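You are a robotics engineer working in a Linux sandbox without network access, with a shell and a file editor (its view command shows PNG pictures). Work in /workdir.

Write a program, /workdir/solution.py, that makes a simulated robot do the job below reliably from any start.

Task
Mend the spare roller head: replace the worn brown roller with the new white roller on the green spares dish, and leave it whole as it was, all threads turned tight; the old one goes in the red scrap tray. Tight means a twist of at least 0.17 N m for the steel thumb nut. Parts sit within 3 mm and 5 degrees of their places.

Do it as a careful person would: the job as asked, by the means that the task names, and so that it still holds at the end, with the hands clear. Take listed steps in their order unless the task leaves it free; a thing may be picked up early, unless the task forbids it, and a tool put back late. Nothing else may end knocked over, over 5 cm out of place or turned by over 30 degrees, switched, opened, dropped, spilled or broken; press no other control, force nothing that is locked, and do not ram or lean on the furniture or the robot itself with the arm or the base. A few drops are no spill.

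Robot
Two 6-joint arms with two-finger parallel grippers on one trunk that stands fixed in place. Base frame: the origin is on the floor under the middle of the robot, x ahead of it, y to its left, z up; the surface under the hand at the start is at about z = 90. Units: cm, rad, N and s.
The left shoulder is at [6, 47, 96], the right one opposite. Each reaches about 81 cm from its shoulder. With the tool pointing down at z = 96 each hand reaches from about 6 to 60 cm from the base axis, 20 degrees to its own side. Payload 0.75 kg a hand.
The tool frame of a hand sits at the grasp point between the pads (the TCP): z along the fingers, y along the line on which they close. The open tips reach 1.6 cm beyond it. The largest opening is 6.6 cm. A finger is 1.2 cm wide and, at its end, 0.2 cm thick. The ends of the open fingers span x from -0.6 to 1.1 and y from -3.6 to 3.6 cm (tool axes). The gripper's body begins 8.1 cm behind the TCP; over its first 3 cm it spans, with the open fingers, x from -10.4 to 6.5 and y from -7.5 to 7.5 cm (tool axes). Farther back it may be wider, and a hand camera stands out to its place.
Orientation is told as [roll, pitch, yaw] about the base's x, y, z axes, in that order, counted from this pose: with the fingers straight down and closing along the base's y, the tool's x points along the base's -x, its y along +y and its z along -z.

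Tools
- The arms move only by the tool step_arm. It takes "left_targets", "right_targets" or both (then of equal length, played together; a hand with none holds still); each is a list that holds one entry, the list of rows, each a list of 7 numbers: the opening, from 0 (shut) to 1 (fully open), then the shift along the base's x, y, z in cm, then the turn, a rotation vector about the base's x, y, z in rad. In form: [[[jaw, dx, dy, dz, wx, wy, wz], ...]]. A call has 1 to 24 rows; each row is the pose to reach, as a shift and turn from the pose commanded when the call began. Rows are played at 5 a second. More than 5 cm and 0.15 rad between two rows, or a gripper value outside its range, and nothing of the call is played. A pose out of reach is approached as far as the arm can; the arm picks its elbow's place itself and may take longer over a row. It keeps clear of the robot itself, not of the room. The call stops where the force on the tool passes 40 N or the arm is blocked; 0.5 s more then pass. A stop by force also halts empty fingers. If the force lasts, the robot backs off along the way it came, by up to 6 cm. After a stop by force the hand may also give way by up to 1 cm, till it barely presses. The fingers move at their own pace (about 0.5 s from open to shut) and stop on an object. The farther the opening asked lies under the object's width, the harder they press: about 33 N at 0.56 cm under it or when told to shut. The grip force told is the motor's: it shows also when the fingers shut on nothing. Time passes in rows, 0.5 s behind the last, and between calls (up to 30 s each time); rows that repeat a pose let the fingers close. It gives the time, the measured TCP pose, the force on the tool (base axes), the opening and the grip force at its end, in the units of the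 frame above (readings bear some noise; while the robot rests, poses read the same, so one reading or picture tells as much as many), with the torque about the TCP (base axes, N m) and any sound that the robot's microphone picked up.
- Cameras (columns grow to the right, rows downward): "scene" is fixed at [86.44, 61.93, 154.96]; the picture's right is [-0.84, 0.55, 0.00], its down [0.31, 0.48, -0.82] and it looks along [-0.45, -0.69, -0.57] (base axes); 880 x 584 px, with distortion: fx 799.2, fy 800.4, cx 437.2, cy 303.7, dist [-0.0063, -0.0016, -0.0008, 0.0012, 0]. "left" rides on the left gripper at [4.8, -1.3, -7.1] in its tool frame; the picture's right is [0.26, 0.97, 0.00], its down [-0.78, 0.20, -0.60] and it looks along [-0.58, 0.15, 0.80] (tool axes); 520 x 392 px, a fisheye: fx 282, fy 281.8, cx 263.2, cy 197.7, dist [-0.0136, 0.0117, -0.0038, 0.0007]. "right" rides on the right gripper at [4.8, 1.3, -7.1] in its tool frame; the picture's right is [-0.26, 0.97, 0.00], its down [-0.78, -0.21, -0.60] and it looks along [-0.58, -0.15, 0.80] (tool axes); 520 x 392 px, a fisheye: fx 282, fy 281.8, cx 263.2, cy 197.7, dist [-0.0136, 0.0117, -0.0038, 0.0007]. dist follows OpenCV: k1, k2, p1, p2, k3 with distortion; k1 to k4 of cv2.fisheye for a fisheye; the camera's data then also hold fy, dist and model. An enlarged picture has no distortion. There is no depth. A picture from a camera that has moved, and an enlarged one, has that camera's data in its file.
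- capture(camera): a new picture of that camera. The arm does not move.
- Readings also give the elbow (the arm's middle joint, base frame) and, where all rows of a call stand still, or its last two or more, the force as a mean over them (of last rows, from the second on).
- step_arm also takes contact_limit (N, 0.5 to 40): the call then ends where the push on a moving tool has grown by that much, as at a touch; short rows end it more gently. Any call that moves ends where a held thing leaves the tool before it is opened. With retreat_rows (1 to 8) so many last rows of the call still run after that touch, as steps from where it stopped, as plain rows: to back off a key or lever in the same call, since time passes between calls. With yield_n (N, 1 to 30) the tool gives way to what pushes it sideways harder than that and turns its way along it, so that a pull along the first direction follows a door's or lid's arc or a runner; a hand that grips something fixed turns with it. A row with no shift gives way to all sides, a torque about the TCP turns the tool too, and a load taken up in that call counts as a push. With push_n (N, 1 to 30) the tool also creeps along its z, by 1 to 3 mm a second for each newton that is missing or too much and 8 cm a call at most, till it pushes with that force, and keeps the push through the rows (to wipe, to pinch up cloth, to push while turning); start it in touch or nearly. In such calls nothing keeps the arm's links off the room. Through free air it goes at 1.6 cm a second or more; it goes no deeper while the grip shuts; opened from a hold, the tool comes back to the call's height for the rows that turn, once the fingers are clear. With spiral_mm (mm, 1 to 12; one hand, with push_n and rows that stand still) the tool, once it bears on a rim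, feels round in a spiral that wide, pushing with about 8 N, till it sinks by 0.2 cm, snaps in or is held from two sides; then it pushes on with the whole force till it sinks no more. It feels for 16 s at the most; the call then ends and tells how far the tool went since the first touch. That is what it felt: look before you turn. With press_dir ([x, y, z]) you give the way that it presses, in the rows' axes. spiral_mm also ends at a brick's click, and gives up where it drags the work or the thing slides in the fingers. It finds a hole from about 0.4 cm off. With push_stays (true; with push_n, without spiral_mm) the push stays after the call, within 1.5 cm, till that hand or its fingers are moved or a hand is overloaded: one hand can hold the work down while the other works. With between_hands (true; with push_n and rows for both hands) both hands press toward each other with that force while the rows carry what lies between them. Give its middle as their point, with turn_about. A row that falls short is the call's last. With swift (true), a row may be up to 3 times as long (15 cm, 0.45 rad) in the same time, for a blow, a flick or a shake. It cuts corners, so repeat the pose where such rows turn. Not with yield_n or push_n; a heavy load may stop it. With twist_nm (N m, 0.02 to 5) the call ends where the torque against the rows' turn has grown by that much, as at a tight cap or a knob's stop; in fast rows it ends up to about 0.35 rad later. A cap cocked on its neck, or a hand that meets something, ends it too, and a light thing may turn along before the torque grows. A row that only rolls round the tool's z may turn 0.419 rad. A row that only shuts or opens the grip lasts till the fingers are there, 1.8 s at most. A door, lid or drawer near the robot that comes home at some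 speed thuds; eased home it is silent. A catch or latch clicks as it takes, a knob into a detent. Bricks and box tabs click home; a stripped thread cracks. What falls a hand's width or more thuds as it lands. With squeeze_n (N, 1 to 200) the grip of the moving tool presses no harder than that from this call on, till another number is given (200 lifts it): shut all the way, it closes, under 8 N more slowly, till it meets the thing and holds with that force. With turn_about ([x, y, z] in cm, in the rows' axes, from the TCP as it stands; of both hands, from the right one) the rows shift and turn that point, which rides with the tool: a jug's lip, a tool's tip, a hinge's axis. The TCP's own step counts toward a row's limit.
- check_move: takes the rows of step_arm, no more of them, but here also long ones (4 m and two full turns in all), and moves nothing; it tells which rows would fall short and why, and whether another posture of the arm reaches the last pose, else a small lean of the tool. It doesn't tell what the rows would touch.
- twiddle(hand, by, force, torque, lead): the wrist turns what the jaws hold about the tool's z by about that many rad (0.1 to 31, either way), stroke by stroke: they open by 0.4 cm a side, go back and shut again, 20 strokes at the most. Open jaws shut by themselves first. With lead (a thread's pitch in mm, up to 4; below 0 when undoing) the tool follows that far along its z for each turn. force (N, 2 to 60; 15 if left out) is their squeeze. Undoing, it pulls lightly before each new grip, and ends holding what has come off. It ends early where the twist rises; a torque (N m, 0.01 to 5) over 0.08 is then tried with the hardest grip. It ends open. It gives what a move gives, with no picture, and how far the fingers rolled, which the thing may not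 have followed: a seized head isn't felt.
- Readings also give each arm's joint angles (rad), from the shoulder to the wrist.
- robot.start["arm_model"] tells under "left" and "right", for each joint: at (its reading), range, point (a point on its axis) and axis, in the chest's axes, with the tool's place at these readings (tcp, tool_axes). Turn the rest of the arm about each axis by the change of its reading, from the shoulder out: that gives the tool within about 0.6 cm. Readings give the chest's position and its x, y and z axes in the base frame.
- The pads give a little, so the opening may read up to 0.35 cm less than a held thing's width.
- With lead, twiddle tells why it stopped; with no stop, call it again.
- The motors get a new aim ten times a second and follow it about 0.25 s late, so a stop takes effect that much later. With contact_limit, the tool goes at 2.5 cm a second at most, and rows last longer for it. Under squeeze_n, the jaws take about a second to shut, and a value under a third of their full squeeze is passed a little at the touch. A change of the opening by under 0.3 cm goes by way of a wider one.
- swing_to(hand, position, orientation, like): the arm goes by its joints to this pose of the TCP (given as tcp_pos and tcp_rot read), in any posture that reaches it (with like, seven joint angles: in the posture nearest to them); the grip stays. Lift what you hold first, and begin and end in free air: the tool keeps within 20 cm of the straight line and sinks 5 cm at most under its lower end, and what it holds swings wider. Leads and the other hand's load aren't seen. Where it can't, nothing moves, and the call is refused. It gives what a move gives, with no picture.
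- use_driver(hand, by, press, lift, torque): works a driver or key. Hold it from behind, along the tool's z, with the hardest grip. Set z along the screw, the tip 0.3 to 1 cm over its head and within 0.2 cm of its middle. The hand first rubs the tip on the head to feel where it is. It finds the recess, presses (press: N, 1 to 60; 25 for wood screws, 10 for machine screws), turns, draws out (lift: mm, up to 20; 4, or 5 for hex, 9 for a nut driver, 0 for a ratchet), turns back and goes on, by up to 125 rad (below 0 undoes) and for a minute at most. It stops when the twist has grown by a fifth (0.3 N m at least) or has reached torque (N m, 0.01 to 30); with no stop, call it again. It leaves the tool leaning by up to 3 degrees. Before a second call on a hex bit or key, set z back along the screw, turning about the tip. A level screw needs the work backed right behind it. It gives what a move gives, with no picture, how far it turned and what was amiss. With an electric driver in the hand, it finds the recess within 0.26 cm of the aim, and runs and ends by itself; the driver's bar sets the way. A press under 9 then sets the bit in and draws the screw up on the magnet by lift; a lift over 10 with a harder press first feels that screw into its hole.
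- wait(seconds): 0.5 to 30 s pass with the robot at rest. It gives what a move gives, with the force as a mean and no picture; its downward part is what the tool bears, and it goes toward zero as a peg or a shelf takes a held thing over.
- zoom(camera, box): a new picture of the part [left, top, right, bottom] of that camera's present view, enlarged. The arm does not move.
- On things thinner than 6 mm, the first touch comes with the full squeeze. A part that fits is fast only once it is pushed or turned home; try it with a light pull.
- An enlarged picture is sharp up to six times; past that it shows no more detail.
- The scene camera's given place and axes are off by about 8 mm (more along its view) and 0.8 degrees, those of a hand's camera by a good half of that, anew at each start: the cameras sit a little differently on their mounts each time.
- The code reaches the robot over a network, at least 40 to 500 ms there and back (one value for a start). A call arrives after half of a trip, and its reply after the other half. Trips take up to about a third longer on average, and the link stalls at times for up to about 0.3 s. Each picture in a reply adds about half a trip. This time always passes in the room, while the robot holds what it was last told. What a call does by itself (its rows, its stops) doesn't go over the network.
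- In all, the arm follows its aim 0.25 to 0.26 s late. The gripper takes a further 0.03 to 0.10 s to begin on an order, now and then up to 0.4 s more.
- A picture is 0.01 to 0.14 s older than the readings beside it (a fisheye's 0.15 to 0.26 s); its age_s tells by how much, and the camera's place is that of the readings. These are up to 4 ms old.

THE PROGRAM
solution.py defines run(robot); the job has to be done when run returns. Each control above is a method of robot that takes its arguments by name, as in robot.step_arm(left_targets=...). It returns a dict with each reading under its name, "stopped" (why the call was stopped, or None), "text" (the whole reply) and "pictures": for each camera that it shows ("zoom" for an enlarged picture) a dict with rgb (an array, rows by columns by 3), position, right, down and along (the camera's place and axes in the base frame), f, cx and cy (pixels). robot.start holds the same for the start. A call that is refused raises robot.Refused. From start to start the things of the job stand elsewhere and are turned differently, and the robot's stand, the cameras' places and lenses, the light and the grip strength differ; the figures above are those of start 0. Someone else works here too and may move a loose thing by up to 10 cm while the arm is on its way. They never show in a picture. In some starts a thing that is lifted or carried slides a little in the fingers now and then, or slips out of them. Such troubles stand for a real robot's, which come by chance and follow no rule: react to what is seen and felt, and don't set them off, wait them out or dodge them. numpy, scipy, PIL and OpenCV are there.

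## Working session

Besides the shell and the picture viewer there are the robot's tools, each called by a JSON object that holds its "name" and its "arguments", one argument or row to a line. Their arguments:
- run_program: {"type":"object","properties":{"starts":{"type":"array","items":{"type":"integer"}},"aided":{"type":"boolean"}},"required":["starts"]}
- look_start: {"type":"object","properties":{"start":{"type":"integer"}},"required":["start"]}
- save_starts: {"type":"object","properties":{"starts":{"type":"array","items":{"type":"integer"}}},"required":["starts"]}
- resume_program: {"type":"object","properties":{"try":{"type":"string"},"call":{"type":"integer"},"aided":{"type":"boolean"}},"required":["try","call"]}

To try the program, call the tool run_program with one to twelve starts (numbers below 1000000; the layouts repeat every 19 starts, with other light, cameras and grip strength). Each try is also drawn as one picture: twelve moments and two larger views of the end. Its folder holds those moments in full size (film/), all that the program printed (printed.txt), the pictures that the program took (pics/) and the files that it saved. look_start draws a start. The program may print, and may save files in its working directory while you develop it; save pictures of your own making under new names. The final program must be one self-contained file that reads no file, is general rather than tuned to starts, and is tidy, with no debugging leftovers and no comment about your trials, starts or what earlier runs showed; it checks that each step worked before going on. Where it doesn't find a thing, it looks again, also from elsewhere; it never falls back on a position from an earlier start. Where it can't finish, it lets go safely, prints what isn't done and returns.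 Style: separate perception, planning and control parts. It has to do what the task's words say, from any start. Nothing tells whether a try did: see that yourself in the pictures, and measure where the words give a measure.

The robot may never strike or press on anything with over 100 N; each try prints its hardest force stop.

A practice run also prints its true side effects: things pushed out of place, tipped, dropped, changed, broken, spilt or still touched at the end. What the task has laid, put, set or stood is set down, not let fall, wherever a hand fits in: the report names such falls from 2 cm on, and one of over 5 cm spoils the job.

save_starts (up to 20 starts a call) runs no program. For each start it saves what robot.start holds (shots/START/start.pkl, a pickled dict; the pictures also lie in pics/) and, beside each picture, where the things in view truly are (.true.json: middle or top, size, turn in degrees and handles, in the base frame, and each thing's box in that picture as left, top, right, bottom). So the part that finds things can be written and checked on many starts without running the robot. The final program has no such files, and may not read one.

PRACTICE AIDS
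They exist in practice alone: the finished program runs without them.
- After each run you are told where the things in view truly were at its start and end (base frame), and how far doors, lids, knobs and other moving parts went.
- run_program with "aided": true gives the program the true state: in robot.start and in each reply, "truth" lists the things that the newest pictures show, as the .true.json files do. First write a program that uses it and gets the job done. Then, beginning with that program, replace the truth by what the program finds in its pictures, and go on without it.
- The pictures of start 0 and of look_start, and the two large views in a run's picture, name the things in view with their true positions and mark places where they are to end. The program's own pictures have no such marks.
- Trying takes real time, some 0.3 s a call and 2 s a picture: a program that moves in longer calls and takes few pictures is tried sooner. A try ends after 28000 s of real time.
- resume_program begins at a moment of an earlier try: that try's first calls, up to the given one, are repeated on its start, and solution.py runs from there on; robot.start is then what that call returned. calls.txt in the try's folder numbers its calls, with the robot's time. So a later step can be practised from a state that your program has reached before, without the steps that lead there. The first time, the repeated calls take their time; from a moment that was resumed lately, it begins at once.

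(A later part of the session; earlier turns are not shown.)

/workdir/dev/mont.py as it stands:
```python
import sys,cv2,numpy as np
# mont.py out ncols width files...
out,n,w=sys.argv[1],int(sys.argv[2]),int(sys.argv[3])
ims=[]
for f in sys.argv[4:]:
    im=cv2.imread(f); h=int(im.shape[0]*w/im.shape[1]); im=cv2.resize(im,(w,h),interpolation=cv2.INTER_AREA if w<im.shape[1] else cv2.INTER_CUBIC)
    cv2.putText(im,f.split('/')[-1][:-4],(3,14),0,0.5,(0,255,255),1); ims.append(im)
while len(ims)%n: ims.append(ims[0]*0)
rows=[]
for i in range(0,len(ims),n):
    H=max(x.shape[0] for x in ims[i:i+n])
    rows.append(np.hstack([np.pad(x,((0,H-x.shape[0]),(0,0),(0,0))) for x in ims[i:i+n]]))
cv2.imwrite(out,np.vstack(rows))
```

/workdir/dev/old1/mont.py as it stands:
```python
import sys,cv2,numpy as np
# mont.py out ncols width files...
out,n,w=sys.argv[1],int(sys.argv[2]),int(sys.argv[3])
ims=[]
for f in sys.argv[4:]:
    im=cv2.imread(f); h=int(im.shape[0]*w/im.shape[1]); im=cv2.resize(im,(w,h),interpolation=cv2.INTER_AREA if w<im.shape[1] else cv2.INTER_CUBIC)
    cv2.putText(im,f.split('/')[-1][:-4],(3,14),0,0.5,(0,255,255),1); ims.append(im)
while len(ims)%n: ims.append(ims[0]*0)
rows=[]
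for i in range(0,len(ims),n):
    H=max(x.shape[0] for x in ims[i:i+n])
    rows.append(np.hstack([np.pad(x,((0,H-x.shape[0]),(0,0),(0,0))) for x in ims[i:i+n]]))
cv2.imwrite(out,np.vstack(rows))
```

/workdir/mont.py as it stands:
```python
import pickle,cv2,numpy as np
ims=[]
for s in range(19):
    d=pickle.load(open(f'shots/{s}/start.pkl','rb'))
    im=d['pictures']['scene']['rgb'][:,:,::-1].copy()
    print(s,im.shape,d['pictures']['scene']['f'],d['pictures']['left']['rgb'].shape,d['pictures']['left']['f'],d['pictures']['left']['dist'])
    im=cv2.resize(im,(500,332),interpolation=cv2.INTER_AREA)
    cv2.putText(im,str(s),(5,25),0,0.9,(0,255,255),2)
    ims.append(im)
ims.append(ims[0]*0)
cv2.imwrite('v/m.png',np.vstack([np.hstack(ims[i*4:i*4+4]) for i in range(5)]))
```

{"name": "run_program", "arguments": {
  "starts": [0,7,10,12,5],
  "aided": true
}}

```text
start 0: the program ran to its end; ended at 437 s after 234 calls; force stops 0; side effects: ph plate is still touched; picture: runs/025_start0/film.png
truly, at the start (base frame, cm): white roller middle [39.2, 1.2, 91.1], turned -51.0 degrees; white roller middle [39.1, 13.2, 94.7], turned -90.0 degrees; white roller middle [39.1, 16.8, 94.7], turned -90.0 degrees; black rotor plate middle [38.0, 15.0, 96.8], turned -90.0 degrees; clear head cover middle [38.0, 15.0, 97.0], turned -90.0 degrees; steel thumb nut middle [38.0, 20.2, 98.2], turned -90.0 degrees; steel thumb nut middle [38.0, 9.8, 98.2], turned -90.0 degrees; worn brown roller middle [35.9, 15.0, 94.7], turned -90.0 degrees; red scrap tray top [34.8, -7.7, 90.4], turned -96.0 degrees; red scrap tray middle [34.8, -7.7, 91.2], turned -96.0 degrees; spare roller head middle [38.0, 15.0, 94.2], turned -90.0 degrees; green spares dish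 middle [32.5, 2.9, 90.4], turned -85.0 degrees; pump plug middle [50.7, -32.7, 107.0], turned -90.0 degrees; laptop memory module middle [63.6, 9.3, 90.5], turned 72.0 degrees; memory module middle [65.1, 11.0, 90.2], turned -99.0 degrees; memory module middle [68.3, 13.7, 90.1], turned -99.0 degrees
truly, at the end (base frame, cm): white roller middle [35.7, 15.0, 94.7], turned -7.0 degrees; white roller middle [38.9, 13.2, 94.7], turned -91.0 degrees; white roller middle [38.9, 16.8, 94.7], turned -91.0 degrees; black rotor plate middle [25.6, 32.9, 112.4], turned -46.0 degrees; clear head cover middle [45.1, 39.8, 90.4], turned -15.0 degrees; steel thumb nut middle [39.6, 29.2, 90.8], turned 0.0 degrees; steel thumb nut middle [49.8, 18.5, 90.8], turned -10.0 degrees; worn brown roller middle [35.1, -8.1, 91.5], turned -133.0 degrees; red scrap tray top [34.8, -7.7, 90.4], turned -96.0 degrees; pump plug middle [50.7, -32.7, 107.0], turned -90.0 degrees; spare roller head middle [37.9, 15.0, 94.2], turned -91.0 degrees; red scrap tray middle [34.8, -7.7, 91.2], turned -96.0 degrees; green spares dish middle [32.5, 2.9, 90.4], turned -85.0 degrees
gave up 7 the roller head is not where it was

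start 7: the program ran to its end; ended at 545 s after 284 calls; force stops 0; side effects: none; picture: runs/025_start7/film.png
truly, at the start (base frame, cm): white roller middle [33.4, -13.2, 91.1], turned 141.0 degrees; white roller middle [39.1, 3.2, 94.7], turned -90.0 degrees; white roller middle [39.1, 6.8, 94.7], turned -90.0 degrees; black rotor plate middle [38.0, 5.0, 96.8], turned -90.0 degrees; clear head cover middle [38.0, 5.0, 97.0], turned -90.0 degrees; steel thumb nut middle [38.0, 10.2, 98.2], turned -90.0 degrees; steel thumb nut middle [38.0, -0.2, 98.2], turned -90.0 degrees; worn brown roller middle [35.9, 5.0, 94.7], turned -90.0 degrees; red scrap tray top [44.3, -7.6, 90.4], turned 171.0 degrees; green spares dish middle [34.5, -7.5, 90.4], turned -90.0 degrees; spare roller head middle [38.0, 5.0, 94.2], turned -90.0 degrees; red scrap tray middle [44.3, -7.6, 91.2], turned 171.0 degrees; pump plug middle [50.7, -42.7, 107.0], turned -90.0 degrees
truly, at the end (base frame, cm): white roller middle [35.9, 5.0, 94.7], turned 106.0 degrees; white roller middle [39.1, 3.2, 94.7], turned -90.0 degrees; white roller middle [39.1, 6.8, 94.7], turned -90.0 degrees; black rotor plate middle [45.7, 51.6, 91.0], turned -54.0 degrees; clear head cover middle [46.3, 28.4, 90.4], turned -28.0 degrees; steel thumb nut middle [38.2, 19.6, 90.8], turned -20.0 degrees; steel thumb nut middle [47.7, 15.0, 90.8], turned 79.0 degrees; worn brown roller middle [44.1, -7.6, 91.5], turned -36.0 degrees; red scrap tray top [44.3, -7.6, 90.4], turned 171.0 degrees; pump plug middle [50.7, -42.7, 107.0], turned -90.0 degrees; green spares dish middle [34.5, -7.5, 90.4], turned -90.0 degrees; spare roller head middle [38.0, 5.0, 94.2], turned -90.0 degrees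; red scrap tray middle [44.3, -7.6, 91.2], turned 171.0 degrees
gave up 7 the roller head is not where it was

start 10: the program ran to its end; ended at 461 s after 271 calls; force stops 0; side effects: ph plate is still touched; picture: runs/025_start10/film.png
truly, at the start (base frame, cm): white roller middle [48.5, 3.3, 91.1], turned 56.0 degrees; white roller middle [34.1, 3.2, 94.7], turned -90.0 degrees; white roller middle [34.1, 6.8, 94.7], turned -90.0 degrees; black rotor plate middle [33.0, 5.0, 96.8], turned -90.0 degrees; clear head cover middle [33.0, 5.0, 97.0], turned -90.0 degrees; steel thumb nut middle [33.0, 10.2, 98.2], turned -90.0 degrees; steel thumb nut middle [33.0, -0.2, 98.2], turned -90.0 degrees; worn brown roller middle [30.9, 5.0, 94.7], turned -90.0 degrees; red scrap tray top [42.1, -9.5, 90.4], turned -101.0 degrees; green spares dish middle [27.7, -12.0, 90.4], turned -89.0 degrees; spare roller head middle [33.0, 5.0, 94.2], turned -90.0 degrees; red scrap tray middle [42.1, -9.5, 91.2], turned -101.0 degrees; pump plug middle [45.7, -42.7, 107.0], turned -90.0 degrees; laptop memory module middle [58.6, -0.7, 90.5], turned 72.0 degrees; memory module middle [60.1, 1.0, 90.2], turned -99.0 degrees; memory module middle [63.3, 3.7, 90.1], turned -99.0 degrees
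truly, at the end (base frame, cm): white roller middle [30.9, 5.0, 94.7], turned 72.0 degrees; white roller middle [34.1, 3.2, 94.7], turned -90.0 degrees; white roller middle [34.0, 6.8, 94.7], turned -90.0 degrees; black rotor plate middle [25.1, 32.4, 113.7], turned -31.0 degrees; clear head cover middle [44.3, 23.4, 90.4], turned -26.0 degrees; steel thumb nut middle [33.2, 19.1, 90.8], turned -11.0 degrees; steel thumb nut middle [43.5, 11.3, 90.8], turned 31.0 degrees; worn brown roller middle [41.6, -9.5, 91.5], turned -117.0 degrees; red scrap tray top [42.1, -9.5, 90.4], turned -101.0 degrees; pump plug middle [45.7, -42.7, 107.0], turned -90.0 degrees; green spares dish middle [27.7, -12.0, 90.4], turned -89.0 degrees; spare roller head middle [33.0, 5.0, 94.2], turned -90.0 degrees; red scrap tray middle [42.1, -9.5, 91.2], turned -101.0 degrees; memory module middle [62.9, 32.2, 91.9], turned -116.0 degrees; memory module middle [63.8, 29.1, 93.3], turned -116.0 degrees; memory module middle [63.5, 31.0, 91.9], turned -116.0 degrees
gave up 7 the roller head is not where it was

start 12: the program ran to its end; ended at 388 s after 189 calls; force stops 0; side effects: none; picture: runs/025_start12/film.png
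truly, at the start (base frame, cm): white roller middle [39.0, 33.5, 91.1], turned 112.0 degrees; black rotor plate middle [43.0, 20.0, 96.8], turned -90.0 degrees; clear head cover middle [43.0, 20.0, 97.0], turned -90.0 degrees; steel thumb nut middle [43.0, 25.2, 98.2], turned -90.0 degrees; steel thumb nut middle [43.0, 14.8, 98.2], turned -90.0 degrees; worn brown roller middle [40.9, 20.0, 94.7], turned -90.0 degrees; red scrap tray top [44.8, -3.7, 90.4], turned -106.0 degrees; spare roller head middle [43.0, 20.0, 94.2], turned -90.0 degrees; pump plug middle [55.7, -27.7, 107.0], turned -90.0 degrees; green spares dish middle [46.8, 7.3, 90.4], turned -63.0 degrees; memory module middle [73.8, 44.1, 93.3], turned -116.0 degrees; memory module middle [72.9, 47.2, 91.9], turned -116.0 degrees; memory module middle [73.5, 46.0, 91.9], turned -116.0 degrees
truly, at the end (base frame, cm): white roller middle [39.0, 33.5, 91.1], turned 112.0 degrees; white roller middle [43.9, 18.4, 94.7], turned -89.0 degrees; white roller middle [43.9, 22.1, 94.7], turned -89.0 degrees; black rotor plate middle [53.9, 32.5, 91.0], turned -91.0 degrees; clear head cover middle [50.0, 49.1, 90.4], turned -1.0 degrees; steel thumb nut middle [46.6, 37.8, 90.8], turned 71.0 degrees; steel thumb nut middle [53.6, 24.5, 90.8], turned -3.0 degrees; worn brown roller middle [40.8, 20.2, 94.7], turned -89.0 degrees; red scrap tray top [44.8, -3.7, 90.4], turned -106.0 degrees; pump plug middle [55.7, -27.7, 107.0], turned -90.0 degrees; spare roller head middle [42.8, 20.2, 94.2], turned -89.0 degrees; green spares dish middle [46.8, 7.3, 90.4], turned -63.0 degrees; red scrap tray middle [44.8, -3.7, 91.2], turned -106.0 degrees
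gave up 5 no brown roller is to be seen in the head

start 5: the program ran to its end; ended at 803 s after 423 calls; force stops 0; side effects: none; picture: runs/025_start5/film.png
truly, at the start (base frame, cm): white roller middle [52.9, 7.2, 91.1], turned 156.0 degrees; black rotor plate middle [48.0, 20.0, 96.8], turned -90.0 degrees; clear head cover middle [48.0, 20.0, 97.0], turned -90.0 degrees; steel thumb nut middle [48.0, 25.2, 98.2], turned -90.0 degrees; steel thumb nut middle [48.0, 14.8, 98.2], turned -90.0 degrees; worn brown roller middle [45.9, 20.0, 94.7], turned -90.0 degrees; red scrap tray top [50.7, -3.1, 90.4], turned -86.0 degrees; spare roller head middle [48.0, 20.0, 94.2], turned -90.0 degrees; green spares dish middle [45.3, 7.8, 90.4], turned -86.0 degrees; pump plug middle [60.7, -27.7, 107.0], turned -90.0 degrees; red scrap tray middle [50.7, -3.1, 91.2], turned -86.0 degrees
truly, at the end (base frame, cm): white roller middle [45.9, 20.1, 94.7], turned 175.0 degrees; white roller middle [49.0, 18.2, 94.7], turned -91.0 degrees; black rotor plate middle [48.0, 20.0, 96.8], turned -91.0 degrees; clear head cover middle [48.0, 19.9, 97.0], turned -91.0 degrees; steel thumb nut middle [48.0, 25.2, 98.2], turned -19.0 degrees; steel thumb nut middle [47.9, 14.8, 98.2], turned 4.0 degrees; worn brown roller middle [50.5, -2.6, 91.5], turned -134.0 degrees; red scrap tray top [50.7, -3.1, 90.4], turned -86.0 degrees; spare roller head middle [47.9, 20.0, 94.2], turned -91.0 degrees; pump plug middle [60.7, -27.7, 107.0], turned -90.0 degrees; green spares dish middle [45.3, 7.8, 90.4], turned -86.0 degrees
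```

```bash
cd /workdir/runs; for s in 0 7 10 12 5; do echo "== $s"; grep -E "^(STEP|SETBACK|GAVE)" 025_start$s/log.txt | cut -c1-150; done
```

```text
== 0
STEP 0 find the head, the new roller and the scrap tray | call 0 t 0 real 0
STEP 1 take the thumb nut off | call 23 t 44 real 89
STEP 2 take the thumb nut off | call 64 t 136 real 277
STEP 3 take the cover off | call 115 t 243 real 465
STEP 4 take the rotor plate off | call 132 t 266 real 502
STEP 5 put the worn roller in the scrap tray | call 148 t 286 real 525
STEP 6 put the new roller on | call 168 t 317 real 569
SETBACK the new roller is not where it was | call 170 t 321 real 576
STEP 7 put the rotor plate on | call 203 t 372 real 661
SETBACK the roller head is not where it was | call 212 t 386 real 680
SETBACK the roller head is not where it was | call 216 t 395 real 701
SETBACK the roller head is not where it was | call 220 t 405 real 717
GAVE UP the roller head is not where it was
STEP end | call 220 t 405 real 717
SETBACK the roller head is not where it was | call 224 t 415 real 735
SETBACK the roller head is not where it was | call 228 t 424 real 750
SETBACK the roller head is not where it was | call 232 t 435 real 770
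== 7
STEP 0 find the head, the new roller and the scrap tray | call 0 t 0 real 0
STEP 1 take the thumb nut off | call 23 t 40 real 77
STEP 2 take the thumb nut off | call 85 t 159 real 294
STEP 3 take the cover off | call 131 t 261 real 458
STEP 4 take the rotor plate off | call 149 t 288 real 500
STEP 5 put the worn roller in the scrap tray | call 166 t 311 real 526
STEP 6 put the new roller on | call 198 t 359 real 594
STEP 7 put the rotor plate on | call 225 t 402 real 663
SETBACK the roller head is not where it was | call 237 t 422 real 690
SETBACK the roller head is nowhere to be seen | call 257 t 470 real 776
SETBACK the roller head is not where it was | call 261 t 486 real 801
GAVE UP the roller head is not where it was
STEP end | call 261 t 486 real 801
SETBACK the left arm was stopped in row 15 (left hand): the held thing left the tool; the commanded pose is now the measured one | call 276 t 528 real
== 10
STEP 0 find the head, the new roller and the scrap tray | call 0 t 0 real 0
STEP 1 take the thumb nut off | call 23 t 40 real 73
STEP 2 take the thumb nut off | call 70 t 136 real 271
STEP 3 take the cover off | call 113 t 231 real 428
STEP 4 take the rotor plate off | call 134 t 257 real 467
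STEP 5 put the worn roller in the scrap tray | call 154 t 281 real 497
STEP 6 put the new roller on | call 191 t 326 real 567
SETBACK the new roller does not lift | call 207 t 349 real 590
STEP 7 put the rotor plate on | call 238 t 389 real 654
SETBACK the rotor plate is not where it was | call 240 t 393 real 660
SETBACK the roller head is not where it was | call 253 t 429 real 709
SETBACK the roller head is not where it was | call 257 t 438 real 724
GAVE UP the roller head is not where it was
STEP end | call 257 t 438 real 724
SETBACK the roller head is not where it was | call 261 t 445 real 736
SETBACK the roller head is not where it was | call 265 t 451 real 749
SETBACK the roller head is not where it was | call 269 t 458 real 761
== 12
STEP 0 find the head, the new roller and the scrap tray | call 0 t 0 real 0
STEP 1 take the thumb nut off | call 23 t 53 real 95
SETBACK the thumb nut does not sit well in the fingers | call 71 t 166 real 323
SETBACK the left arm was stopped in row 1 (left hand): the held thing left the tool; the commanded pose is now the measured one | call 72 t 168 real 3
STEP 2 take the thumb nut off | call 81 t 174 real 348
STEP 3 take the cover off | call 124 t 290 real 523
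STEP 4 take the rotor plate off | call 143 t 322 real 557
STEP 5 put the worn roller in the scrap tray | call 160 t 349 real 602
SETBACK no brown roller is to be seen in the head | call 169 t 360 real 619
SETBACK no brown roller is to be seen in the head | call 178 t 372 real 634
SETBACK no brown roller is to be seen in the head | call 187 t 384 real 659
GAVE UP no brown roller is to be seen in the head
STEP end | call 187 t 384 real 659
== 5
STEP 0 find the head, the new roller and the scrap tray | call 0 t 0 real 0
STEP 1 take the thumb nut off | call 23 t 43 real 84
STEP 2 take the thumb nut off | call 66 t 144 real 280
STEP 3 take the cover off | call 123 t 264 real 482
STEP 4 take the rotor plate off | call 140 t 292 real 517
STEP 5 put the worn roller in the scrap tray | call 157 t 316 real 543
STEP 6 put the new roller on | call 205 t 387 real 641
STEP 7 put the rotor plate on | call 232 t 432 real 714
STEP 8 put the cover on | call 250 t 459 real 748
STEP 9 screw the thumb nut on tight | call 277 t 504 real 814
SETBACK the thumb nut is not where it was | call 279 t 510 real 819
STEP 10 screw the thumb nut on tight | call 352 t 659 real 993
STEP 11 check that the worn roller is in the scrap tray | call 415 t 792 real 1124
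STEP end | call 422 t 800 real 1132
```

```bash
cd /workdir/runs; sed -n '/^STEP 7/,$p' 025_start0/log.txt | grep -v "^      s" | cut -c1-170 | head -60
```

```text
STEP 7 put the rotor plate on | call 203 t 372 real 661
   grasp rotor plate left cost 0.41 roll -0.06 lean 0.00 crowd 0.00
   part rotor plate sup 0.80 489 tilt 0.00 [48.843 25.652 89.937] [ 0.068 -0.03  -0.063 -0.001  0.002 -0.004]
   colour [53. 49. 44.]
   gripped rotor plate 1.43 32.8
   lifted [-0.005  0.079  1.07 ] of 1.00 [ 1.5 -0.6 -2.7] 1.43
   load rotor plate sup 0.76 375 [-0.011  0.029  0.062  0.009 -0.006  0.004] 1.43
   release cost 0.65 roll -0.01 tilt 0.00
   truth#212 roller(35.7,15.0,94.7)/-7/0 roller(38.9,13.2,94.7)/-91/0 roller(38.9,16.8,94.7)/-91/0 plate(37.7,15.0,97.9)/-92/0 cover(45.1,39.8,90.4)/-15/0 nut(39.6,29.2,9
SETBACK the roller head is not where it was | call 212 t 386 real 680
   find_head [ 58.  58. 155. 191. 191. 191. 198. 251. 252. 253.]
   truth#216 roller(35.7,15.0,94.7)/-7/0 roller(38.9,13.2,94.7)/-91/0 roller(38.9,16.8,94.7)/-91/0 plate(34.5,16.8,105.0)/-72/1 cover(45.1,39.8,90.4)/-15/0 nut(39.6,29.2,
SETBACK the roller head is not where it was | call 216 t 395 real 701
   find_head [ 46. 146. 156. 193. 194. 198. 242. 243. 247.]
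   truth#220 roller(35.7,15.0,94.7)/-7/0 roller(38.9,13.2,94.7)/-91/0 roller(38.9,16.8,94.7)/-91/0 plate(34.5,17.1,104.4)/-72/1 cover(45.1,39.8,90.4)/-15/0 nut(39.6,29.2,
SETBACK the roller head is not where it was | call 220 t 405 real 717
GAVE UP the roller head is not where it was
   truth#220 roller(35.7,15.0,94.7)/-7/0 roller(38.9,13.2,94.7)/-91/0 roller(38.9,16.8,94.7)/-91/0 plate(34.5,17.1,104.4)/-72/1 cover(45.1,39.8,90.4)/-15/0 nut(39.6,29.2,
STEP end | call 220 t 405 real 717
   find_head [ 56. 199. 200. 201. 201. 204. 251. 252. 252. 252. 253.]
   truth#224 roller(35.7,15.0,94.7)/-7/0 roller(38.9,13.2,94.7)/-91/0 roller(38.9,16.8,94.7)/-91/0 plate(34.6,16.7,104.1)/-72/0 cover(45.1,39.8,90.4)/-15/0 nut(39.6,29.2,
SETBACK the roller head is not where it was | call 224 t 415 real 735
   find_head [152. 153. 162. 198. 200. 255. 255. 255.]
   truth#228 roller(35.7,15.0,94.7)/-7/0 roller(38.9,13.2,94.7)/-91/0 roller(38.9,16.8,94.7)/-91/0 plate(34.5,16.7,104.2)/-72/0 cover(45.1,39.8,90.4)/-15/0 nut(39.6,29.2,
SETBACK the roller head is not where it was | call 228 t 424 real 750
   find_head [208. 209. 254. 256.]
   truth#232 roller(35.7,15.0,94.7)/-7/0 roller(38.9,13.2,94.7)/-91/0 roller(38.9,16.8,94.7)/-91/0 plate(34.5,16.9,104.2)/-72/0 cover(45.1,39.8,90.4)/-15/0 nut(39.6,29.2,
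SETBACK the roller head is not where it was | call 232 t 435 real 770
```

```bash
cd /workdir/runs; ls 025_start0/pics | tail -30 | tr '\n' ' '; echo; grep -n "" 025_start0/calls.txt | sed -n '205,222p' | tr '\n' ';'; echo; ls 025_start12/pics | tail -12 | tr '\n' ' '; sed -n '/^STEP 5/,/^SETBACK/p' 025_start12/log.txt | cut -c1-200; du -sh /workdir/runs; df -h /workdir | tail -1
```

```text
237_left.json 237_left.png 238_zoom.json 238_zoom.png 240_zoom.json 240_zoom.png 245_zoom.json 245_zoom.png 247_left.json 247_left.png 250_left.json 250_left.png 252_left.json 252_left.png 254_left.json 254_left.png 256_left.json 256_left.png 258_left.json 258_left.png 261_left.json 261_left.png 263_left.json 263_left.png 265_left.json 265_left.png 267_left.json 267_left.png 269_left.json 269_left.png 
205:205 376.8 s zoom;206:206 378.5 s step_arm;207:207 379.7 s step_arm;208:208 380.7 s step_arm;209:209 382.4 s step_arm;210:210 382.5 s zoom;211:211 385.8 s step_arm;212:212 385.9 s capture;213:213 388.4 s step_arm;214:214 388.6 s capture;215:215 395.4 s step_arm;216:216 395.5 s capture;217:217 397.1 s step_arm;218:218 397.1 s capture;219:219 404.9 s step_arm;220:220 405.0 s capture;221:221 406.5 s step_arm;222:222 406.6 s capture;
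215_left.json 215_left.png 216_zoom.json 216_zoom.png 218_left.json 218_left.png 219_zoom.json 219_zoom.png 222_left.json 222_left.png 223_zoom.json 223_zoom.png STEP 5 put the worn roller in the scrap tray | call 160 t 349 real 602
   head sup 0.71 974 [ 0.066  0.013 -0.023] [-0.062 -0.38  -0.123] True
   head sup 0.73 984 [-0.044  0.018 -0.057] [-0.015  0.224  0.245] False
   head sup 0.71 1037 [0.017 0.062 0.026] [ 0.268 -0.293  0.079] False
   truth#169 roller(39.0,33.5,91.1)/112/0 roller(43.9,18.4,94.7)/-89/0 roller(43.9,22.1,94.7)/-89/0 plate(53.9,32.5,91.0)/-91/0 cover(50.0,49.1,90.4)/-1/0 nut(46.6,37.8,90.8)/71/180 nut(53.6,24.5,90.8
SETBACK no brown roller is to be seen in the head | call 169 t 360 real 619
1.5G	/workdir/runs
/dev/vda        252G  2.9G   79G   4% /
```

```bash
cd /workdir/runs; ls 025_start0/pics/*.png | tail -16 | tr '\n' ' '; P=025_start0/pics; python3 ../dev/mont.py ../v/a.png 3 520 $P/247_left.png $P/250_left.png $P/252_left.png 025_start12/pics/216_zoom.png 025_start12/pics/219_zoom.png 025_start12/pics/223_zoom.png
```

```text
025_start0/pics/234_zoom.png 025_start0/pics/237_left.png 025_start0/pics/238_zoom.png 025_start0/pics/240_zoom.png 025_start0/pics/245_zoom.png 025_start0/pics/247_left.png 025_start0/pics/250_left.png 025_start0/pics/252_left.png 025_start0/pics/254_left.png 025_start0/pics/256_left.png 025_start0/pics/258_left.png 025_start0/pics/261_left.png 025_start0/pics/263_left.png 025_start0/pics/265_left.png 025_start0/pics/267_left.png 025_start0/pics/269_left.png 
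```

View /workdir/v/a.png

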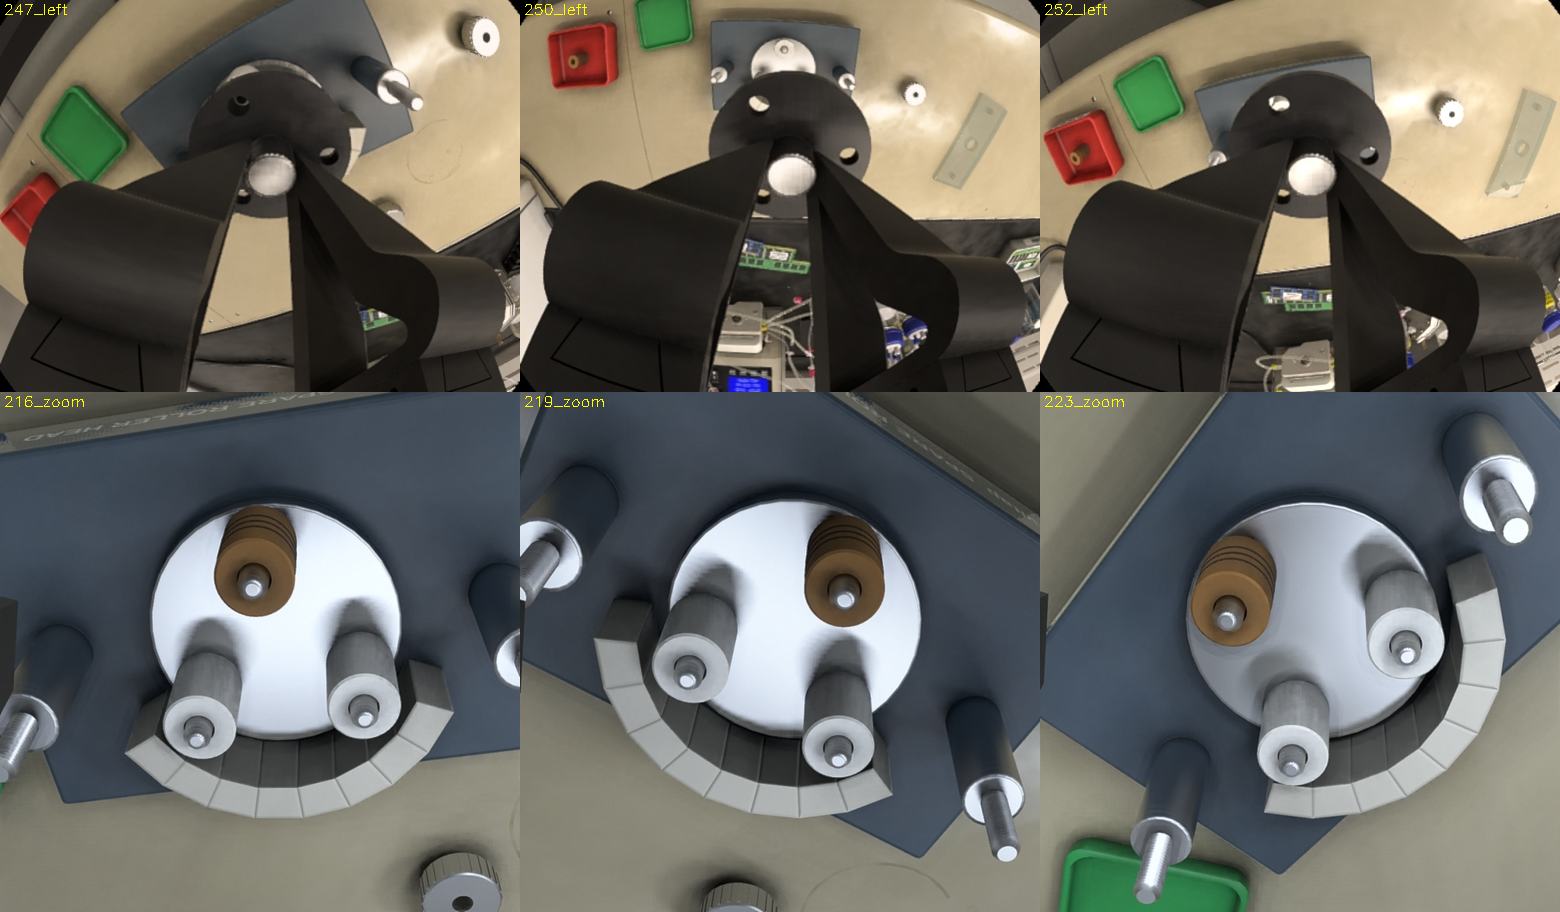

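```bash
cd /workdir/runs; f(){ grep -v "^      s" $1/log.txt | grep -B$3 -A$4 -m1 "$2" | cut -c1-$5; echo ------; }; f 025_start0 "SETBACK the new roller" 5 8 170; f 025_start10 "SETBACK the new roller" 12 8 170;  f 025_start10 "SETBACK the rotor" 4 12 170; f 025_start5 "SETBACK the thumb" 4 8 170; f 025_start12 "SETBACK the thumb" 12 22 170
```

```text
   truth#168 roller(39.2,1.2,91.1)/-51/0 roller(38.9,13.2,94.7)/-91/0 roller(38.9,16.8,94.7)/-91/0 plate(49.1,26.2,91.0)/-75/0 cover(45.1,39.8,90.4)/-15/0 nut(39.6,29.2,9
STEP 6 put the new roller on | call 168 t 317 real 569
   grasp new roller left cost 0.35 roll 0.17 lean 0.12 crowd 0.00
   part new roller sup 0.44 173 tilt 0.00 [38.812  0.633 89.626] [ 0.143  0.064 -0.212 -0.007 -0.004 -0.027]
   truth#170 roller(39.2,1.2,91.1)/-51/0 roller(38.9,13.2,94.7)/-91/0 roller(38.9,16.8,94.7)/-91/0 plate(49.1,26.2,91.0)/-75/0 cover(45.1,39.8,90.4)/-15/0 nut(39.6,29.2,9
SETBACK the new roller is not where it was | call 170 t 321 real 576
   part new roller sup 0.87 174 tilt 0.00 [38.797  0.578 89.765] [-0.047 -0.096 -0.235 -0.017 -0.003 -0.   ]
   colour [252. 248. 224.]
   grasp new roller left cost 0.35 roll 0.17 lean 0.12 crowd 0.00
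   part new roller sup 0.57 173 tilt 0.00 [38.74   0.711 89.686] [-0.057  0.133 -0.078 -0.008 -0.009 -0.252]
   colour [172. 160. 144.]
   gripped new roller 1.46 32.9
   lifted [-0.03   0.028  0.942] of 1.00 [-1.8  2.3 -1.6] 1.46
   load new roller sup 0.66 121 [ 0.046  0.004  0.241 -0.007 -0.021  0.   ] 1.46
------
   load worn roller sup 0.60 96 [-0.009 -0.006 -0.005 -0.009 -0.    -0.   ] 1.39
   went 0.16
   down [-0.082  0.091  0.004 -0.005  0.005 -0.005]
   truth#191 roller(48.5,3.3,91.1)/56/0 roller(34.0,3.2,94.7)/-90/0 roller(34.0,6.8,94.7)/-90/0 plate(31.4,26.3,91.0)/-72/0 cover(44.3,23.4,90.4)/-26/0 nut(33.2,19.1,90.8
STEP 6 put the new roller on | call 191 t 326 real 567
   grasp new roller left cost 0.77 roll 0.05 lean 0.32 crowd 0.00
   part new roller sup 0.82 173 tilt 0.00 [47.729  1.293 89.811] [ 0.145  0.064 -0.15   0.    -0.001  0.   ]
   colour [162. 159. 152.]
   gripped new roller 1.44 33.0
   lifted [-0.16   0.216  0.301] of 1.00 [-0.8  2.1 -2.9] 1.44
   lifted [-0.202  0.195  0.396] of 1.00 [ 0.8 -2.4 -2.7] 1.44
   truth#207 roller(48.5,3.4,91.1)/57/0 roller(34.0,3.2,94.7)/-90/0 roller(34.0,6.8,94.7)/-90/0 plate(31.4,26.3,91.0)/-72/0 cover(44.3,23.4,90.4)/-26/0 nut(33.2,19.1,90.8
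SETBACK the new roller does not lift | call 207 t 349 real 590
   grasp new roller left cost 0.77 roll 0.05 lean 0.32 crowd 0.00
   part new roller sup 0.81 173 tilt 0.00 [47.705  1.433 89.813] [-0.024  0.141  0.002 -0.    -0.001  0.06 ]
   colour [155.5 152.  145. ]
   gripped new roller 1.48 33.1
   lifted [-0.048  0.083  1.12 ] of 1.00 [-2.   3.1 -3.3] 1.48
   load new roller sup 0.52 123 [-0.053 -0.043  0.082  0.007  0.009  0.   ] 1.48
   release cost 0.58 roll 0.57 tilt 0.00
   head sup 0.77 577 [-0.031  0.072 -0.035] [-0.165  0.208  0.213] True
------
STEP 7 put the rotor plate on | call 238 t 389 real 654
   grasp rotor plate left cost 0.42 roll -0.08 lean 0.00 crowd 0.00
   part rotor plate sup 0.08 520 tilt 0.00 [31.359 26.357 90.012] [-0.28   1.159  0.048 -0.002  0.001 -0.074]
   truth#240 roller(30.9,5.0,94.7)/72/0 roller(34.1,3.2,94.7)/-90/0 roller(34.0,6.8,94.7)/-90/0 plate(32.9,32.2,91.0)/-59/0 cover(44.3,23.4,90.4)/-26/0 nut(33.2,19.1,90.8
SETBACK the rotor plate is not where it was | call 240 t 393 real 660
   part rotor plate sup 0.86 557 tilt 0.00 [33.2   31.22  89.799] [-0.116  0.173 -0.201  0.003  0.006  0.137]
   colour [82. 82. 85.]
   grasp rotor plate left cost 0.41 roll 0.00 lean 0.00 crowd 0.00
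   part rotor plate sup 0.83 499 tilt 0.00 [33.352 30.973 89.966] [ 0.152 -0.247  0.167  0.001  0.004  0.001]
   colour [60. 60. 61.]
   gripped rotor plate 1.46 32.2
   lifted [0.012 0.044 1.561] of 1.00 [ 0.3 -1.5 -2. ] 1.46
   load rotor plate sup 0.80 391 [ 0.     0.003  0.097  0.008 -0.003  0.003] 1.46
   release cost 0.56 roll -0.05 tilt 0.00
   truth#253 roller(30.9,5.0,94.7)/72/0 roller(34.1,3.2,94.7)/-90/0 roller(34.0,6.8,94.7)/-90/0 plate(33.0,5.1,98.0)/-90/1 cover(44.3,23.4,90.4)/-26/0 nut(33.2,19.1,90.8)
SETBACK the roller head is not where it was | call 253 t 429 real 709
   find_head [183. 185. 185. 186. 188. 237. 241. 241. 242. 242.]
------
STEP 9 screw the thumb nut on tight | call 277 t 504 real 814
   grasp thumb nut left cost 0.16 roll -0.22 lean 0.00 crowd 0.00
   part thumb nut sup 0.01 160 tilt 0.00 [55.987 30.403 90.067] [-0.069 -1.048  0.015  0.     0.     0.   ]
   truth#279 roller(45.8,20.0,94.7)/175/0 roller(49.0,18.2,94.7)/-91/0 roller(49.0,21.8,94.7)/-91/0 plate(48.0,20.0,96.8)/-91/0 cover(48.0,19.9,97.0)/-90/0 nut(50.1,34.5,
SETBACK the thumb nut is not where it was | call 279 t 510 real 819
   part thumb nut sup 0.71 200 tilt 0.00 [61.934 34.945 90.173] [ 0.054 -0.024  0.173  0.     0.003  0.016]
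   colour [200. 194. 184.]
   grasp thumb nut left cost 0.25 roll -0.05 lean 0.04 crowd 0.00
   part thumb nut sup 0.60 195 tilt 0.00 [61.801 34.974 90.081] [-0.133  0.029 -0.092 -0.014 -0.01   0.018]
   colour [124. 116.  96.]
   gripped thumb nut 2.34 32.6
   lifted [0.007 0.006 1.478] of 1.00 [-10.3   3.1  -2.4] 2.34
   load thumb nut sup 0.58 150 [ 0.162 -0.005 -0.145 -0.021  0.03  -0.   ] 2.34
------
   stroke 5.57 [ 0.025 -0.051  0.155] 2.39 [-1.3  0.1  1.2] [ 0.12 -0.1  -0.08] None
   lifted [-0.402 -0.079  0.315] of 1.20 [ -4.5   0.5 -21. ] 2.38
   lifted [-0.479 -0.088  0.389] of 1.20 [ -3.3  -0.8 -21.1] 2.38
   grip [0.08  0.222 0.001] 2.42 [ 0.12  0.01 -0.01]
   stroke 5.57 [-0.192  0.271  0.029] 2.39 [-7.6  4.8  2. ] [-0.01  0.06 -0.04] None
   lifted [-0.038  0.003  1.306] of 1.20 [-1.1  0.1 -3. ] 2.36
   load thumb nut sup 0.62 167 [-0.28   0.328  0.072 -0.001 -0.014 -0.   ] 2.36
   spot cost 0.64 [47.6 33.6 90. ]
   spot cost 0.63 [47.6 33.2 90. ]
   release cost 0.02 roll 0.05 tilt 0.00
   load thumb nut sup 0.03 156 [-0.28   0.011 -0.058 -0.    -0.009 -0.   ] 1.2
   truth#71 roller(39.0,33.5,91.1)/112/0 roller(43.9,22.1,94.7)/-89/0 plate(42.9,20.3,96.8)/-89/0 cover(42.9,20.2,97.0)/-89/0 nut(46.6,37.8,90.8)/71/180 nut(43.0,15.0,98.
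SETBACK the thumb nut does not sit well in the fingers | call 71 t 166 real 323
   spot cost 0.07 [48.4 33.2 90. ]
   STOP 72 stopped in row 1 (left hand): the held thing left the tool; the commanded pose is now the measured one
   truth#72 roller(39.0,33.5,91.1)/112/0 roller(43.9,22.1,94.7)/-89/0 plate(42.9,20.3,96.8)/-89/0 cover(42.9,20.2,97.0)/-89/0 nut(46.6,37.8,90.8)/71/180 nut(43.0,15.0,98.
SETBACK the left arm was stopped in row 1 (left hand): the held thing left the tool; the commanded pose is now the measured one | call 72 t 168 real 325
   part thumb nut sup 0.54 196 tilt 0.00 [45.939 37.79  89.999] [-0.093 -0.006 -0.001 -0.004  0.002  0.128]
   colour [188.  197.5 211. ]
   part thumb nut sup 0.52 197 tilt 0.00 [45.933 37.793 90.02 ] [-0.223  0.701  0.02  -0.004 -0.    -0.099]
   colour [177.  186.  199.5]
   part thumb nut sup 0.26 177 tilt 0.00 [47.273 10.595 89.902] [ 0.025 -0.042 -0.098  0.001 -0.008 -0.022]
   part thumb nut sup 0.76 241 tilt 3.14 [45.979 37.87  91.631] [-0.212 -0.066  0.031  0.003  0.003 -0.021]
   colour [188.5 197.5 211.5]
   truth#81 roller(39.0,33.5,91.1)/112/0 roller(43.9,22.1,94.7)/-89/0 plate(42.9,20.3,96.8)/-89/0 cover(42.9,20.2,97.0)/-89/0 nut(46.6,37.8,90.8)/71/180 nut(43.0,15.0,98.
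STEP 2 take the thumb nut off | call 81 t 174 real 348
   head sup 0.53 1021 [-0.184  0.317  0.04 ] [0.037 0.567 1.124] True
   seat thumb nut sup 0.60 193 [-0.043  0.003  0.059 -0.001 -0.001 -0.   ]
   colour [161.  169.5 183. ]
   grip [-0.051 -0.027  0.026] 2.36 [ 0.1  -0.08 -0.13]
   stroke 0.59 [-0.082 -0.087  0.072] 2.36 [-3.8  3.  -7.4] [-0.08  0.1  -0.11] None
   grip [-0.075 -0.085  0.062] 2.39 [-0.09 -0.13  0.11]
   stroke 4.98 [0.014 0.011 0.144] 2.36 [-1.4  1.5  0.9] [-0.05  0.01 -0.08] None
   grip [ 0.018 -0.05  -0.058] 2.43 [ 0.12 -0.04  0.  ]
   stroke 5.58 [ 0.021 -0.027  0.007] 2.39 [-4.   2.9 -0.2] [-0.03 -0.09 -0.09] None
------
```

```bash
cd /workdir/runs; sed -n '/^STEP 9/,$p' 025_start5/log.txt | grep -v "^      s" | sed -n '12,200p' | grep -v "grip \[" | cut -c1-220; tail -5 025_start5/printed.txt
```

```text
   lifted [0.007 0.006 1.478] of 1.00 [-10.3   3.1  -2.4] 2.34
   load thumb nut sup 0.58 150 [ 0.162 -0.005 -0.145 -0.021  0.03  -0.   ] 2.34
   release cost 0.11 roll 0.30 tilt 0.00
   head sup 0.46 1123 [ 0.001 -0.085 -0.019] [-0.151  0.454  0.241] False
   load thumb nut sup 0.61 150 [-0.006  0.004  0.008  0.003  0.001  0.   ] 2.34
   hover [-0.013  0.051  0.379  0.008 -0.002 -0.   ]
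   felt  [-0.1    0.021 -0.349  0.016  0.015  0.003]
   on stud 0.65
   stroke -3.09 [ 0.184 -0.078  0.169] 2.38 [ 8.4 -6.7  2.3] [-0.3   0.08  0.07] None
   head sup 0.45 1171 [ 0.036  0.035 -0.055] [ 0.124 -0.228  0.066] True
   seat thumb nut sup 0.60 194 [-0.082  0.022  0.653 -0.001 -0.001  0.   ]
   colour [194. 190. 180.]
   stroke -5.59 [-0.036 -0.034  0.034] 2.4 [-6.4  5.3 -2.4] [-0.08 -0.11  0.06] None
   stroke -5.59 [-0.054 -0.028 -0.064] 2.42 [ 4.1 -4.4  5.9] [0.02 0.04 0.02] None
   stroke -5.58 [-0.091 -0.015 -0.105] 2.36 [-0.3 -1.  -0.4] [0.02 0.03 0.03] None
   stroke -5.59 [ 0.009 -0.037  0.079] 2.43 [-1.7  1.   0.3] [-0.08 -0.15  0.07] None
   stroke -5.58 [-0.058 -0.019  0.013] 2.45 [-4.2  3.4 -4.6] [-0.01 -0.06  0.05] None
   stroke -5.58 [-0.044 -0.022 -0.048] 2.38 [ 0.1 -0.4 -2.9] [-0.03 -0.16  0.05] None
   STOP 334 stopped in row 6 (left hand): the torque grew by the amount asked; the commanded pose is now the measured one
   stroke -1.80 [ 0.068  0.046 -0.006] 2.43 [-1.3  0.1 -1.7] [-0.07  0.02 -0.19] stopped in row 6 (left hand): the torque grew by the amount asked; the commanded pose is now the mea
   head sup 0.46 1181 [-0.032  0.007 -0.043] [ 0.094 -0.214 -0.151] True
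   seat thumb nut sup 0.59 194 [-0.078  0.041  0.098 -0.001 -0.002  0.   ]
   colour [178. 175. 165.]
   head sup 0.44 1181 [ 0.03  -0.023 -0.027] [ 0.053 -0.258 -0.036] False
   seat thumb nut sup 0.59 194 [-0.058  0.023  0.306 -0.    -0.003  0.   ]
   colour [168. 165. 157.]
   STOP 351 stopped in row 3 (left hand): the torque grew by the amount asked; the commanded pose is now the measured one
   stroke -0.15 [ 0.017 -0.008 -0.141] 2.33 [ 1.3 -0.3  1. ] [ 0.16 -0.07 -0.25] stopped in row 3 (left hand): the torque grew by the amount asked; the commanded pose is now the mea
   truth#352 roller(45.8,20.0,94.7)/175/0 roller(49.0,18.2,94.7)/-91/0 roller(49.0,21.8,94.7)/-91/0 plate(48.0,20.0,96.8)/-91/0 cover(47.9,19.9,97.0)/-90/0 nut(50.1,34.5,90.8)/6/0 nut(47.9,14.8,98.2)/4/0 brown(50.5,-2.6,
STEP 10 screw the thumb nut on tight | call 352 t 659 real 993
   grasp thumb nut left cost 0.13 roll 0.01 lean 0.00 crowd 0.00
   part thumb nut sup 0.68 195 tilt 0.00 [51.026 34.402 90.031] [ 0.126 -0.065  0.11   0.002  0.01  -0.226]
   colour [203. 198. 187.]
   gripped thumb nut 2.39 32.5
   lifted [ 0.038 -0.019  1.338] of 1.00 [-0.2 -0.8 -4. ] 2.39
   load thumb nut sup 0.52 161 [-0.004 -0.027  0.002 -0.02  -0.003  0.   ] 2.39
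   release cost 0.21 roll -0.11 tilt 0.00
   head sup 0.56 676 [-0.048  0.045  0.146] [ 0.002 -0.354  0.127] True
   load thumb nut sup 0.62 159 [ 0.068  0.003 -0.057  0.002 -0.019  0.   ] 2.39
   hover [-0.026  0.067  0.17   0.02   0.01   0.001]
   felt  [ 0.027 -0.005 -0.442  0.025  0.022  0.007]
   on stud 0.57
   stroke -2.68 [ 0.112 -0.044 -0.128] 2.43 [ 1.2 -0.6  1.3] [-0.02 -0.1   0.09] None
   head sup 0.47 971 [ 0.008 -0.073 -0.039] [0.004 0.096 0.207] True
   seat thumb nut sup 0.57 195 [-0.072  0.059  0.711 -0.001 -0.003 -0.   ]
   colour [212. 207. 197.]
   stroke -5.59 [-0.01   0.039 -0.074] 2.37 [-1.   0.2  1.8] [ 0.01 -0.03  0.09] None
   stroke -5.59 [-0.052  0.045  0.14 ] 2.37 [-4.7  2.   0. ] [-0.12  0.03  0.06] None
   stroke -5.59 [ 0.158  0.025 -0.239] 2.42 [-2.6  0.6 -0.1] [-0.05 -0.02  0.04] None
   stroke -5.59 [0.118 0.016 0.023] 2.38 [ 0.6 -0.6  5.6] [0.12 0.14 0.05] None
   stroke -5.58 [-0.013  0.04  -0.102] 2.42 [-3.6  0.9 -0.3] [-0.17 -0.02  0.09] None
   stroke -5.60 [0.009 0.027 0.153] 2.39 [-8.2  4.1  0.1] [-0.06 -0.06  0.08] None
   STOP 400 stopped in row 8 (left hand): the torque grew by the amount asked; the commanded pose is now the measured one
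   stroke -2.95 [ 0.142 -0.029 -0.116] 2.38 [-0.6  0.6 -0.8] [-0.07 -0.04 -0.12] stopped in row 8 (left hand): the torque grew by the amount asked; the commanded pose is now the mea
   head sup 0.46 967 [-0.002 -0.006 -0.062] [-0.147 -0.139 -0.095] True
   seat thumb nut sup 0.59 194 [-0.002  0.031  0.048 -0.    -0.001  0.   ]
   colour [188. 183. 174.]
   head sup 0.47 938 [0.013 0.025 0.001] [-0.113  0.071 -0.095] False
   seat thumb nut sup 0.56 194 [-0.021  0.024  0.03  -0.    -0.002 -0.   ]
   colour [178. 174. 167.]
   STOP 414 stopped in row 4 (left hand): the torque grew by the amount asked; the commanded pose is now the measured one
   stroke -0.21 [-0.12   0.109 -0.019] 2.34 [1.7 0.2 0.7] [-0.03  0.08 -0.23] stopped in row 4 (left hand): the torque grew by the amount asked; the commanded pose is now the mea
   truth#415 roller(45.9,20.1,94.7)/175/0 roller(49.0,18.2,94.7)/-91/0 roller(49.0,21.8,94.7)/-91/0 plate(48.0,20.0,96.8)/-91/0 cover(48.0,19.9,97.0)/-91/0 nut(48.0,25.2,98.2)/-19/0 nut(47.9,14.8,98.2)/4/0 brown(50.5,-2.
STEP 11 check that the worn roller is in the scrap tray | call 415 t 792 real 1124
   tray fit 0.60 384 [50.155 -2.368 90.143]
   tray fit 0.60 384 [50.155 -2.351 90.099]
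   tray fit 0.61 384 [50.137 -2.388 90.173]
   part worn roller sup 0.75 174 tilt 0.00 [50.182 -1.984 90.328] [-0.14  -0.133 -0.035  0.001 -0.009 -0.018]
   colour [85. 57. 31.]
   truth#422 roller(45.9,20.1,94.7)/175/0 plate(48.0,20.0,96.8)/-91/0 cover(48.0,19.9,97.0)/-91/0 nut(48.0,25.2,98.2)/-19/0 nut(47.9,14.8,98.2)/4/0 brown(50.5,-2.6,91.5)/-134/0 tray(50.7,-3.1,91.2)/-86/0 head(47.9,20.0,9
STEP end | call 422 t 800 real 1132
```

```bash
cd /workdir/runs; cat ../shots/0/pics/*left.true.json | head -c 600; echo; ls 025_start5/pics/*zoom.png | tail -14 | tr '\n' ' '; ls 025_start5 025_start5/pics | head -30 | tr '\n' ' '; cat 025_start5/pics/$(ls 025_start5/pics | grep zoom.json | tail -1) | head -c 900; sed -n '330,352p' 025_start5/calls.txt | tr '\n' ';'
```

```text
{"time_s": 0.0, "things": [{"name": "white roller", "centre": [39.2, 1.2, 91.1], "size": [1.6, 1.6, 2.2], "yaw": -51.0, "tilt": 0, "foot_top_z": [90.0, 92.2], "box": [81, 117, 102, 138]}, {"name": "white roller", "centre": [39.1, 13.2, 94.7], "size": [1.6, 1.6, 2.2], "yaw": -90.0, "tilt": 0, "foot_top_z": [93.6, 95.8]}, {"name": "white roller", "centre": [39.1, 16.8, 94.7], "size": [1.6, 1.6, 2.2], "yaw": -90.0, "tilt": 0, "foot_top_z": [93.6, 95.8]}, {"name": "black rotor plate", "centre": [38.0, 15.0, 96.8], "size": [5.8, 5.8, 2.0], "yaw": -90.0, "tilt": 0, "foot_top_z": [95.8, 97.8], "box":
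025_start5/pics/323_zoom.png 025_start5/pics/326_zoom.png 025_start5/pics/334_zoom.png 025_start5/pics/337_zoom.png 025_start5/pics/349_zoom.png 025_start5/pics/386_zoom.png 025_start5/pics/389_zoom.png 025_start5/pics/402_zoom.png 025_start5/pics/410_zoom.png 025_start5/pics/413_zoom.png 025_start5/pics/425_zoom.png 025_start5/pics/455_zoom.png 025_start5/pics/458_zoom.png 025_start5/pics/472_zoom.png 025_start5: calls.txt ck_0.pkl ck_1.pkl ck_10.pkl ck_11.pkl ck_2.pkl ck_3.pkl ck_4.pkl ck_5.pkl ck_6.pkl ck_7.pkl ck_8.pkl ck_9.pkl film film.png log.txt pics printed.txt solution.py  025_start5/pics: 000_left.json 000_left.png 000_right.json 000_right.png 000_scene.json 000_scene.png 004_left.json 004_left.png {"position": [38.19, -9.64, 115.69], "right": [-0.0593, 0.9742, 0.2176], "down": [0.5791, -0.1439, 0.8024], "along": [0.8131, 0.1736, -0.5556], "f": 1264.1, "cx": 239.6, "cy": 897.2, "age_s": 0.205}330 625.8 s step_arm;331 630.3 s step_arm;332 631.4 s step_arm;333 633.5 s step_arm;334 636.5 s step_arm;335 638.0 s step_arm;336 639.8 s step_arm;337 640.7 s swing_to;338 643.7 s step_arm;339 643.9 s capture;340 644.4 s zoom;341 645.9 s step_arm;342 646.1 s capture;343 647.6 s zoom;344 649.2 s step_arm;345 650.4 s step_arm;346 651.5 s step_arm;347 652.6 s step_arm;348 653.7 s step_arm;349 654.8 s step_arm;350 656.4 s step_arm;351 657.9 s step_arm;352 659.4 s step_arm;
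```

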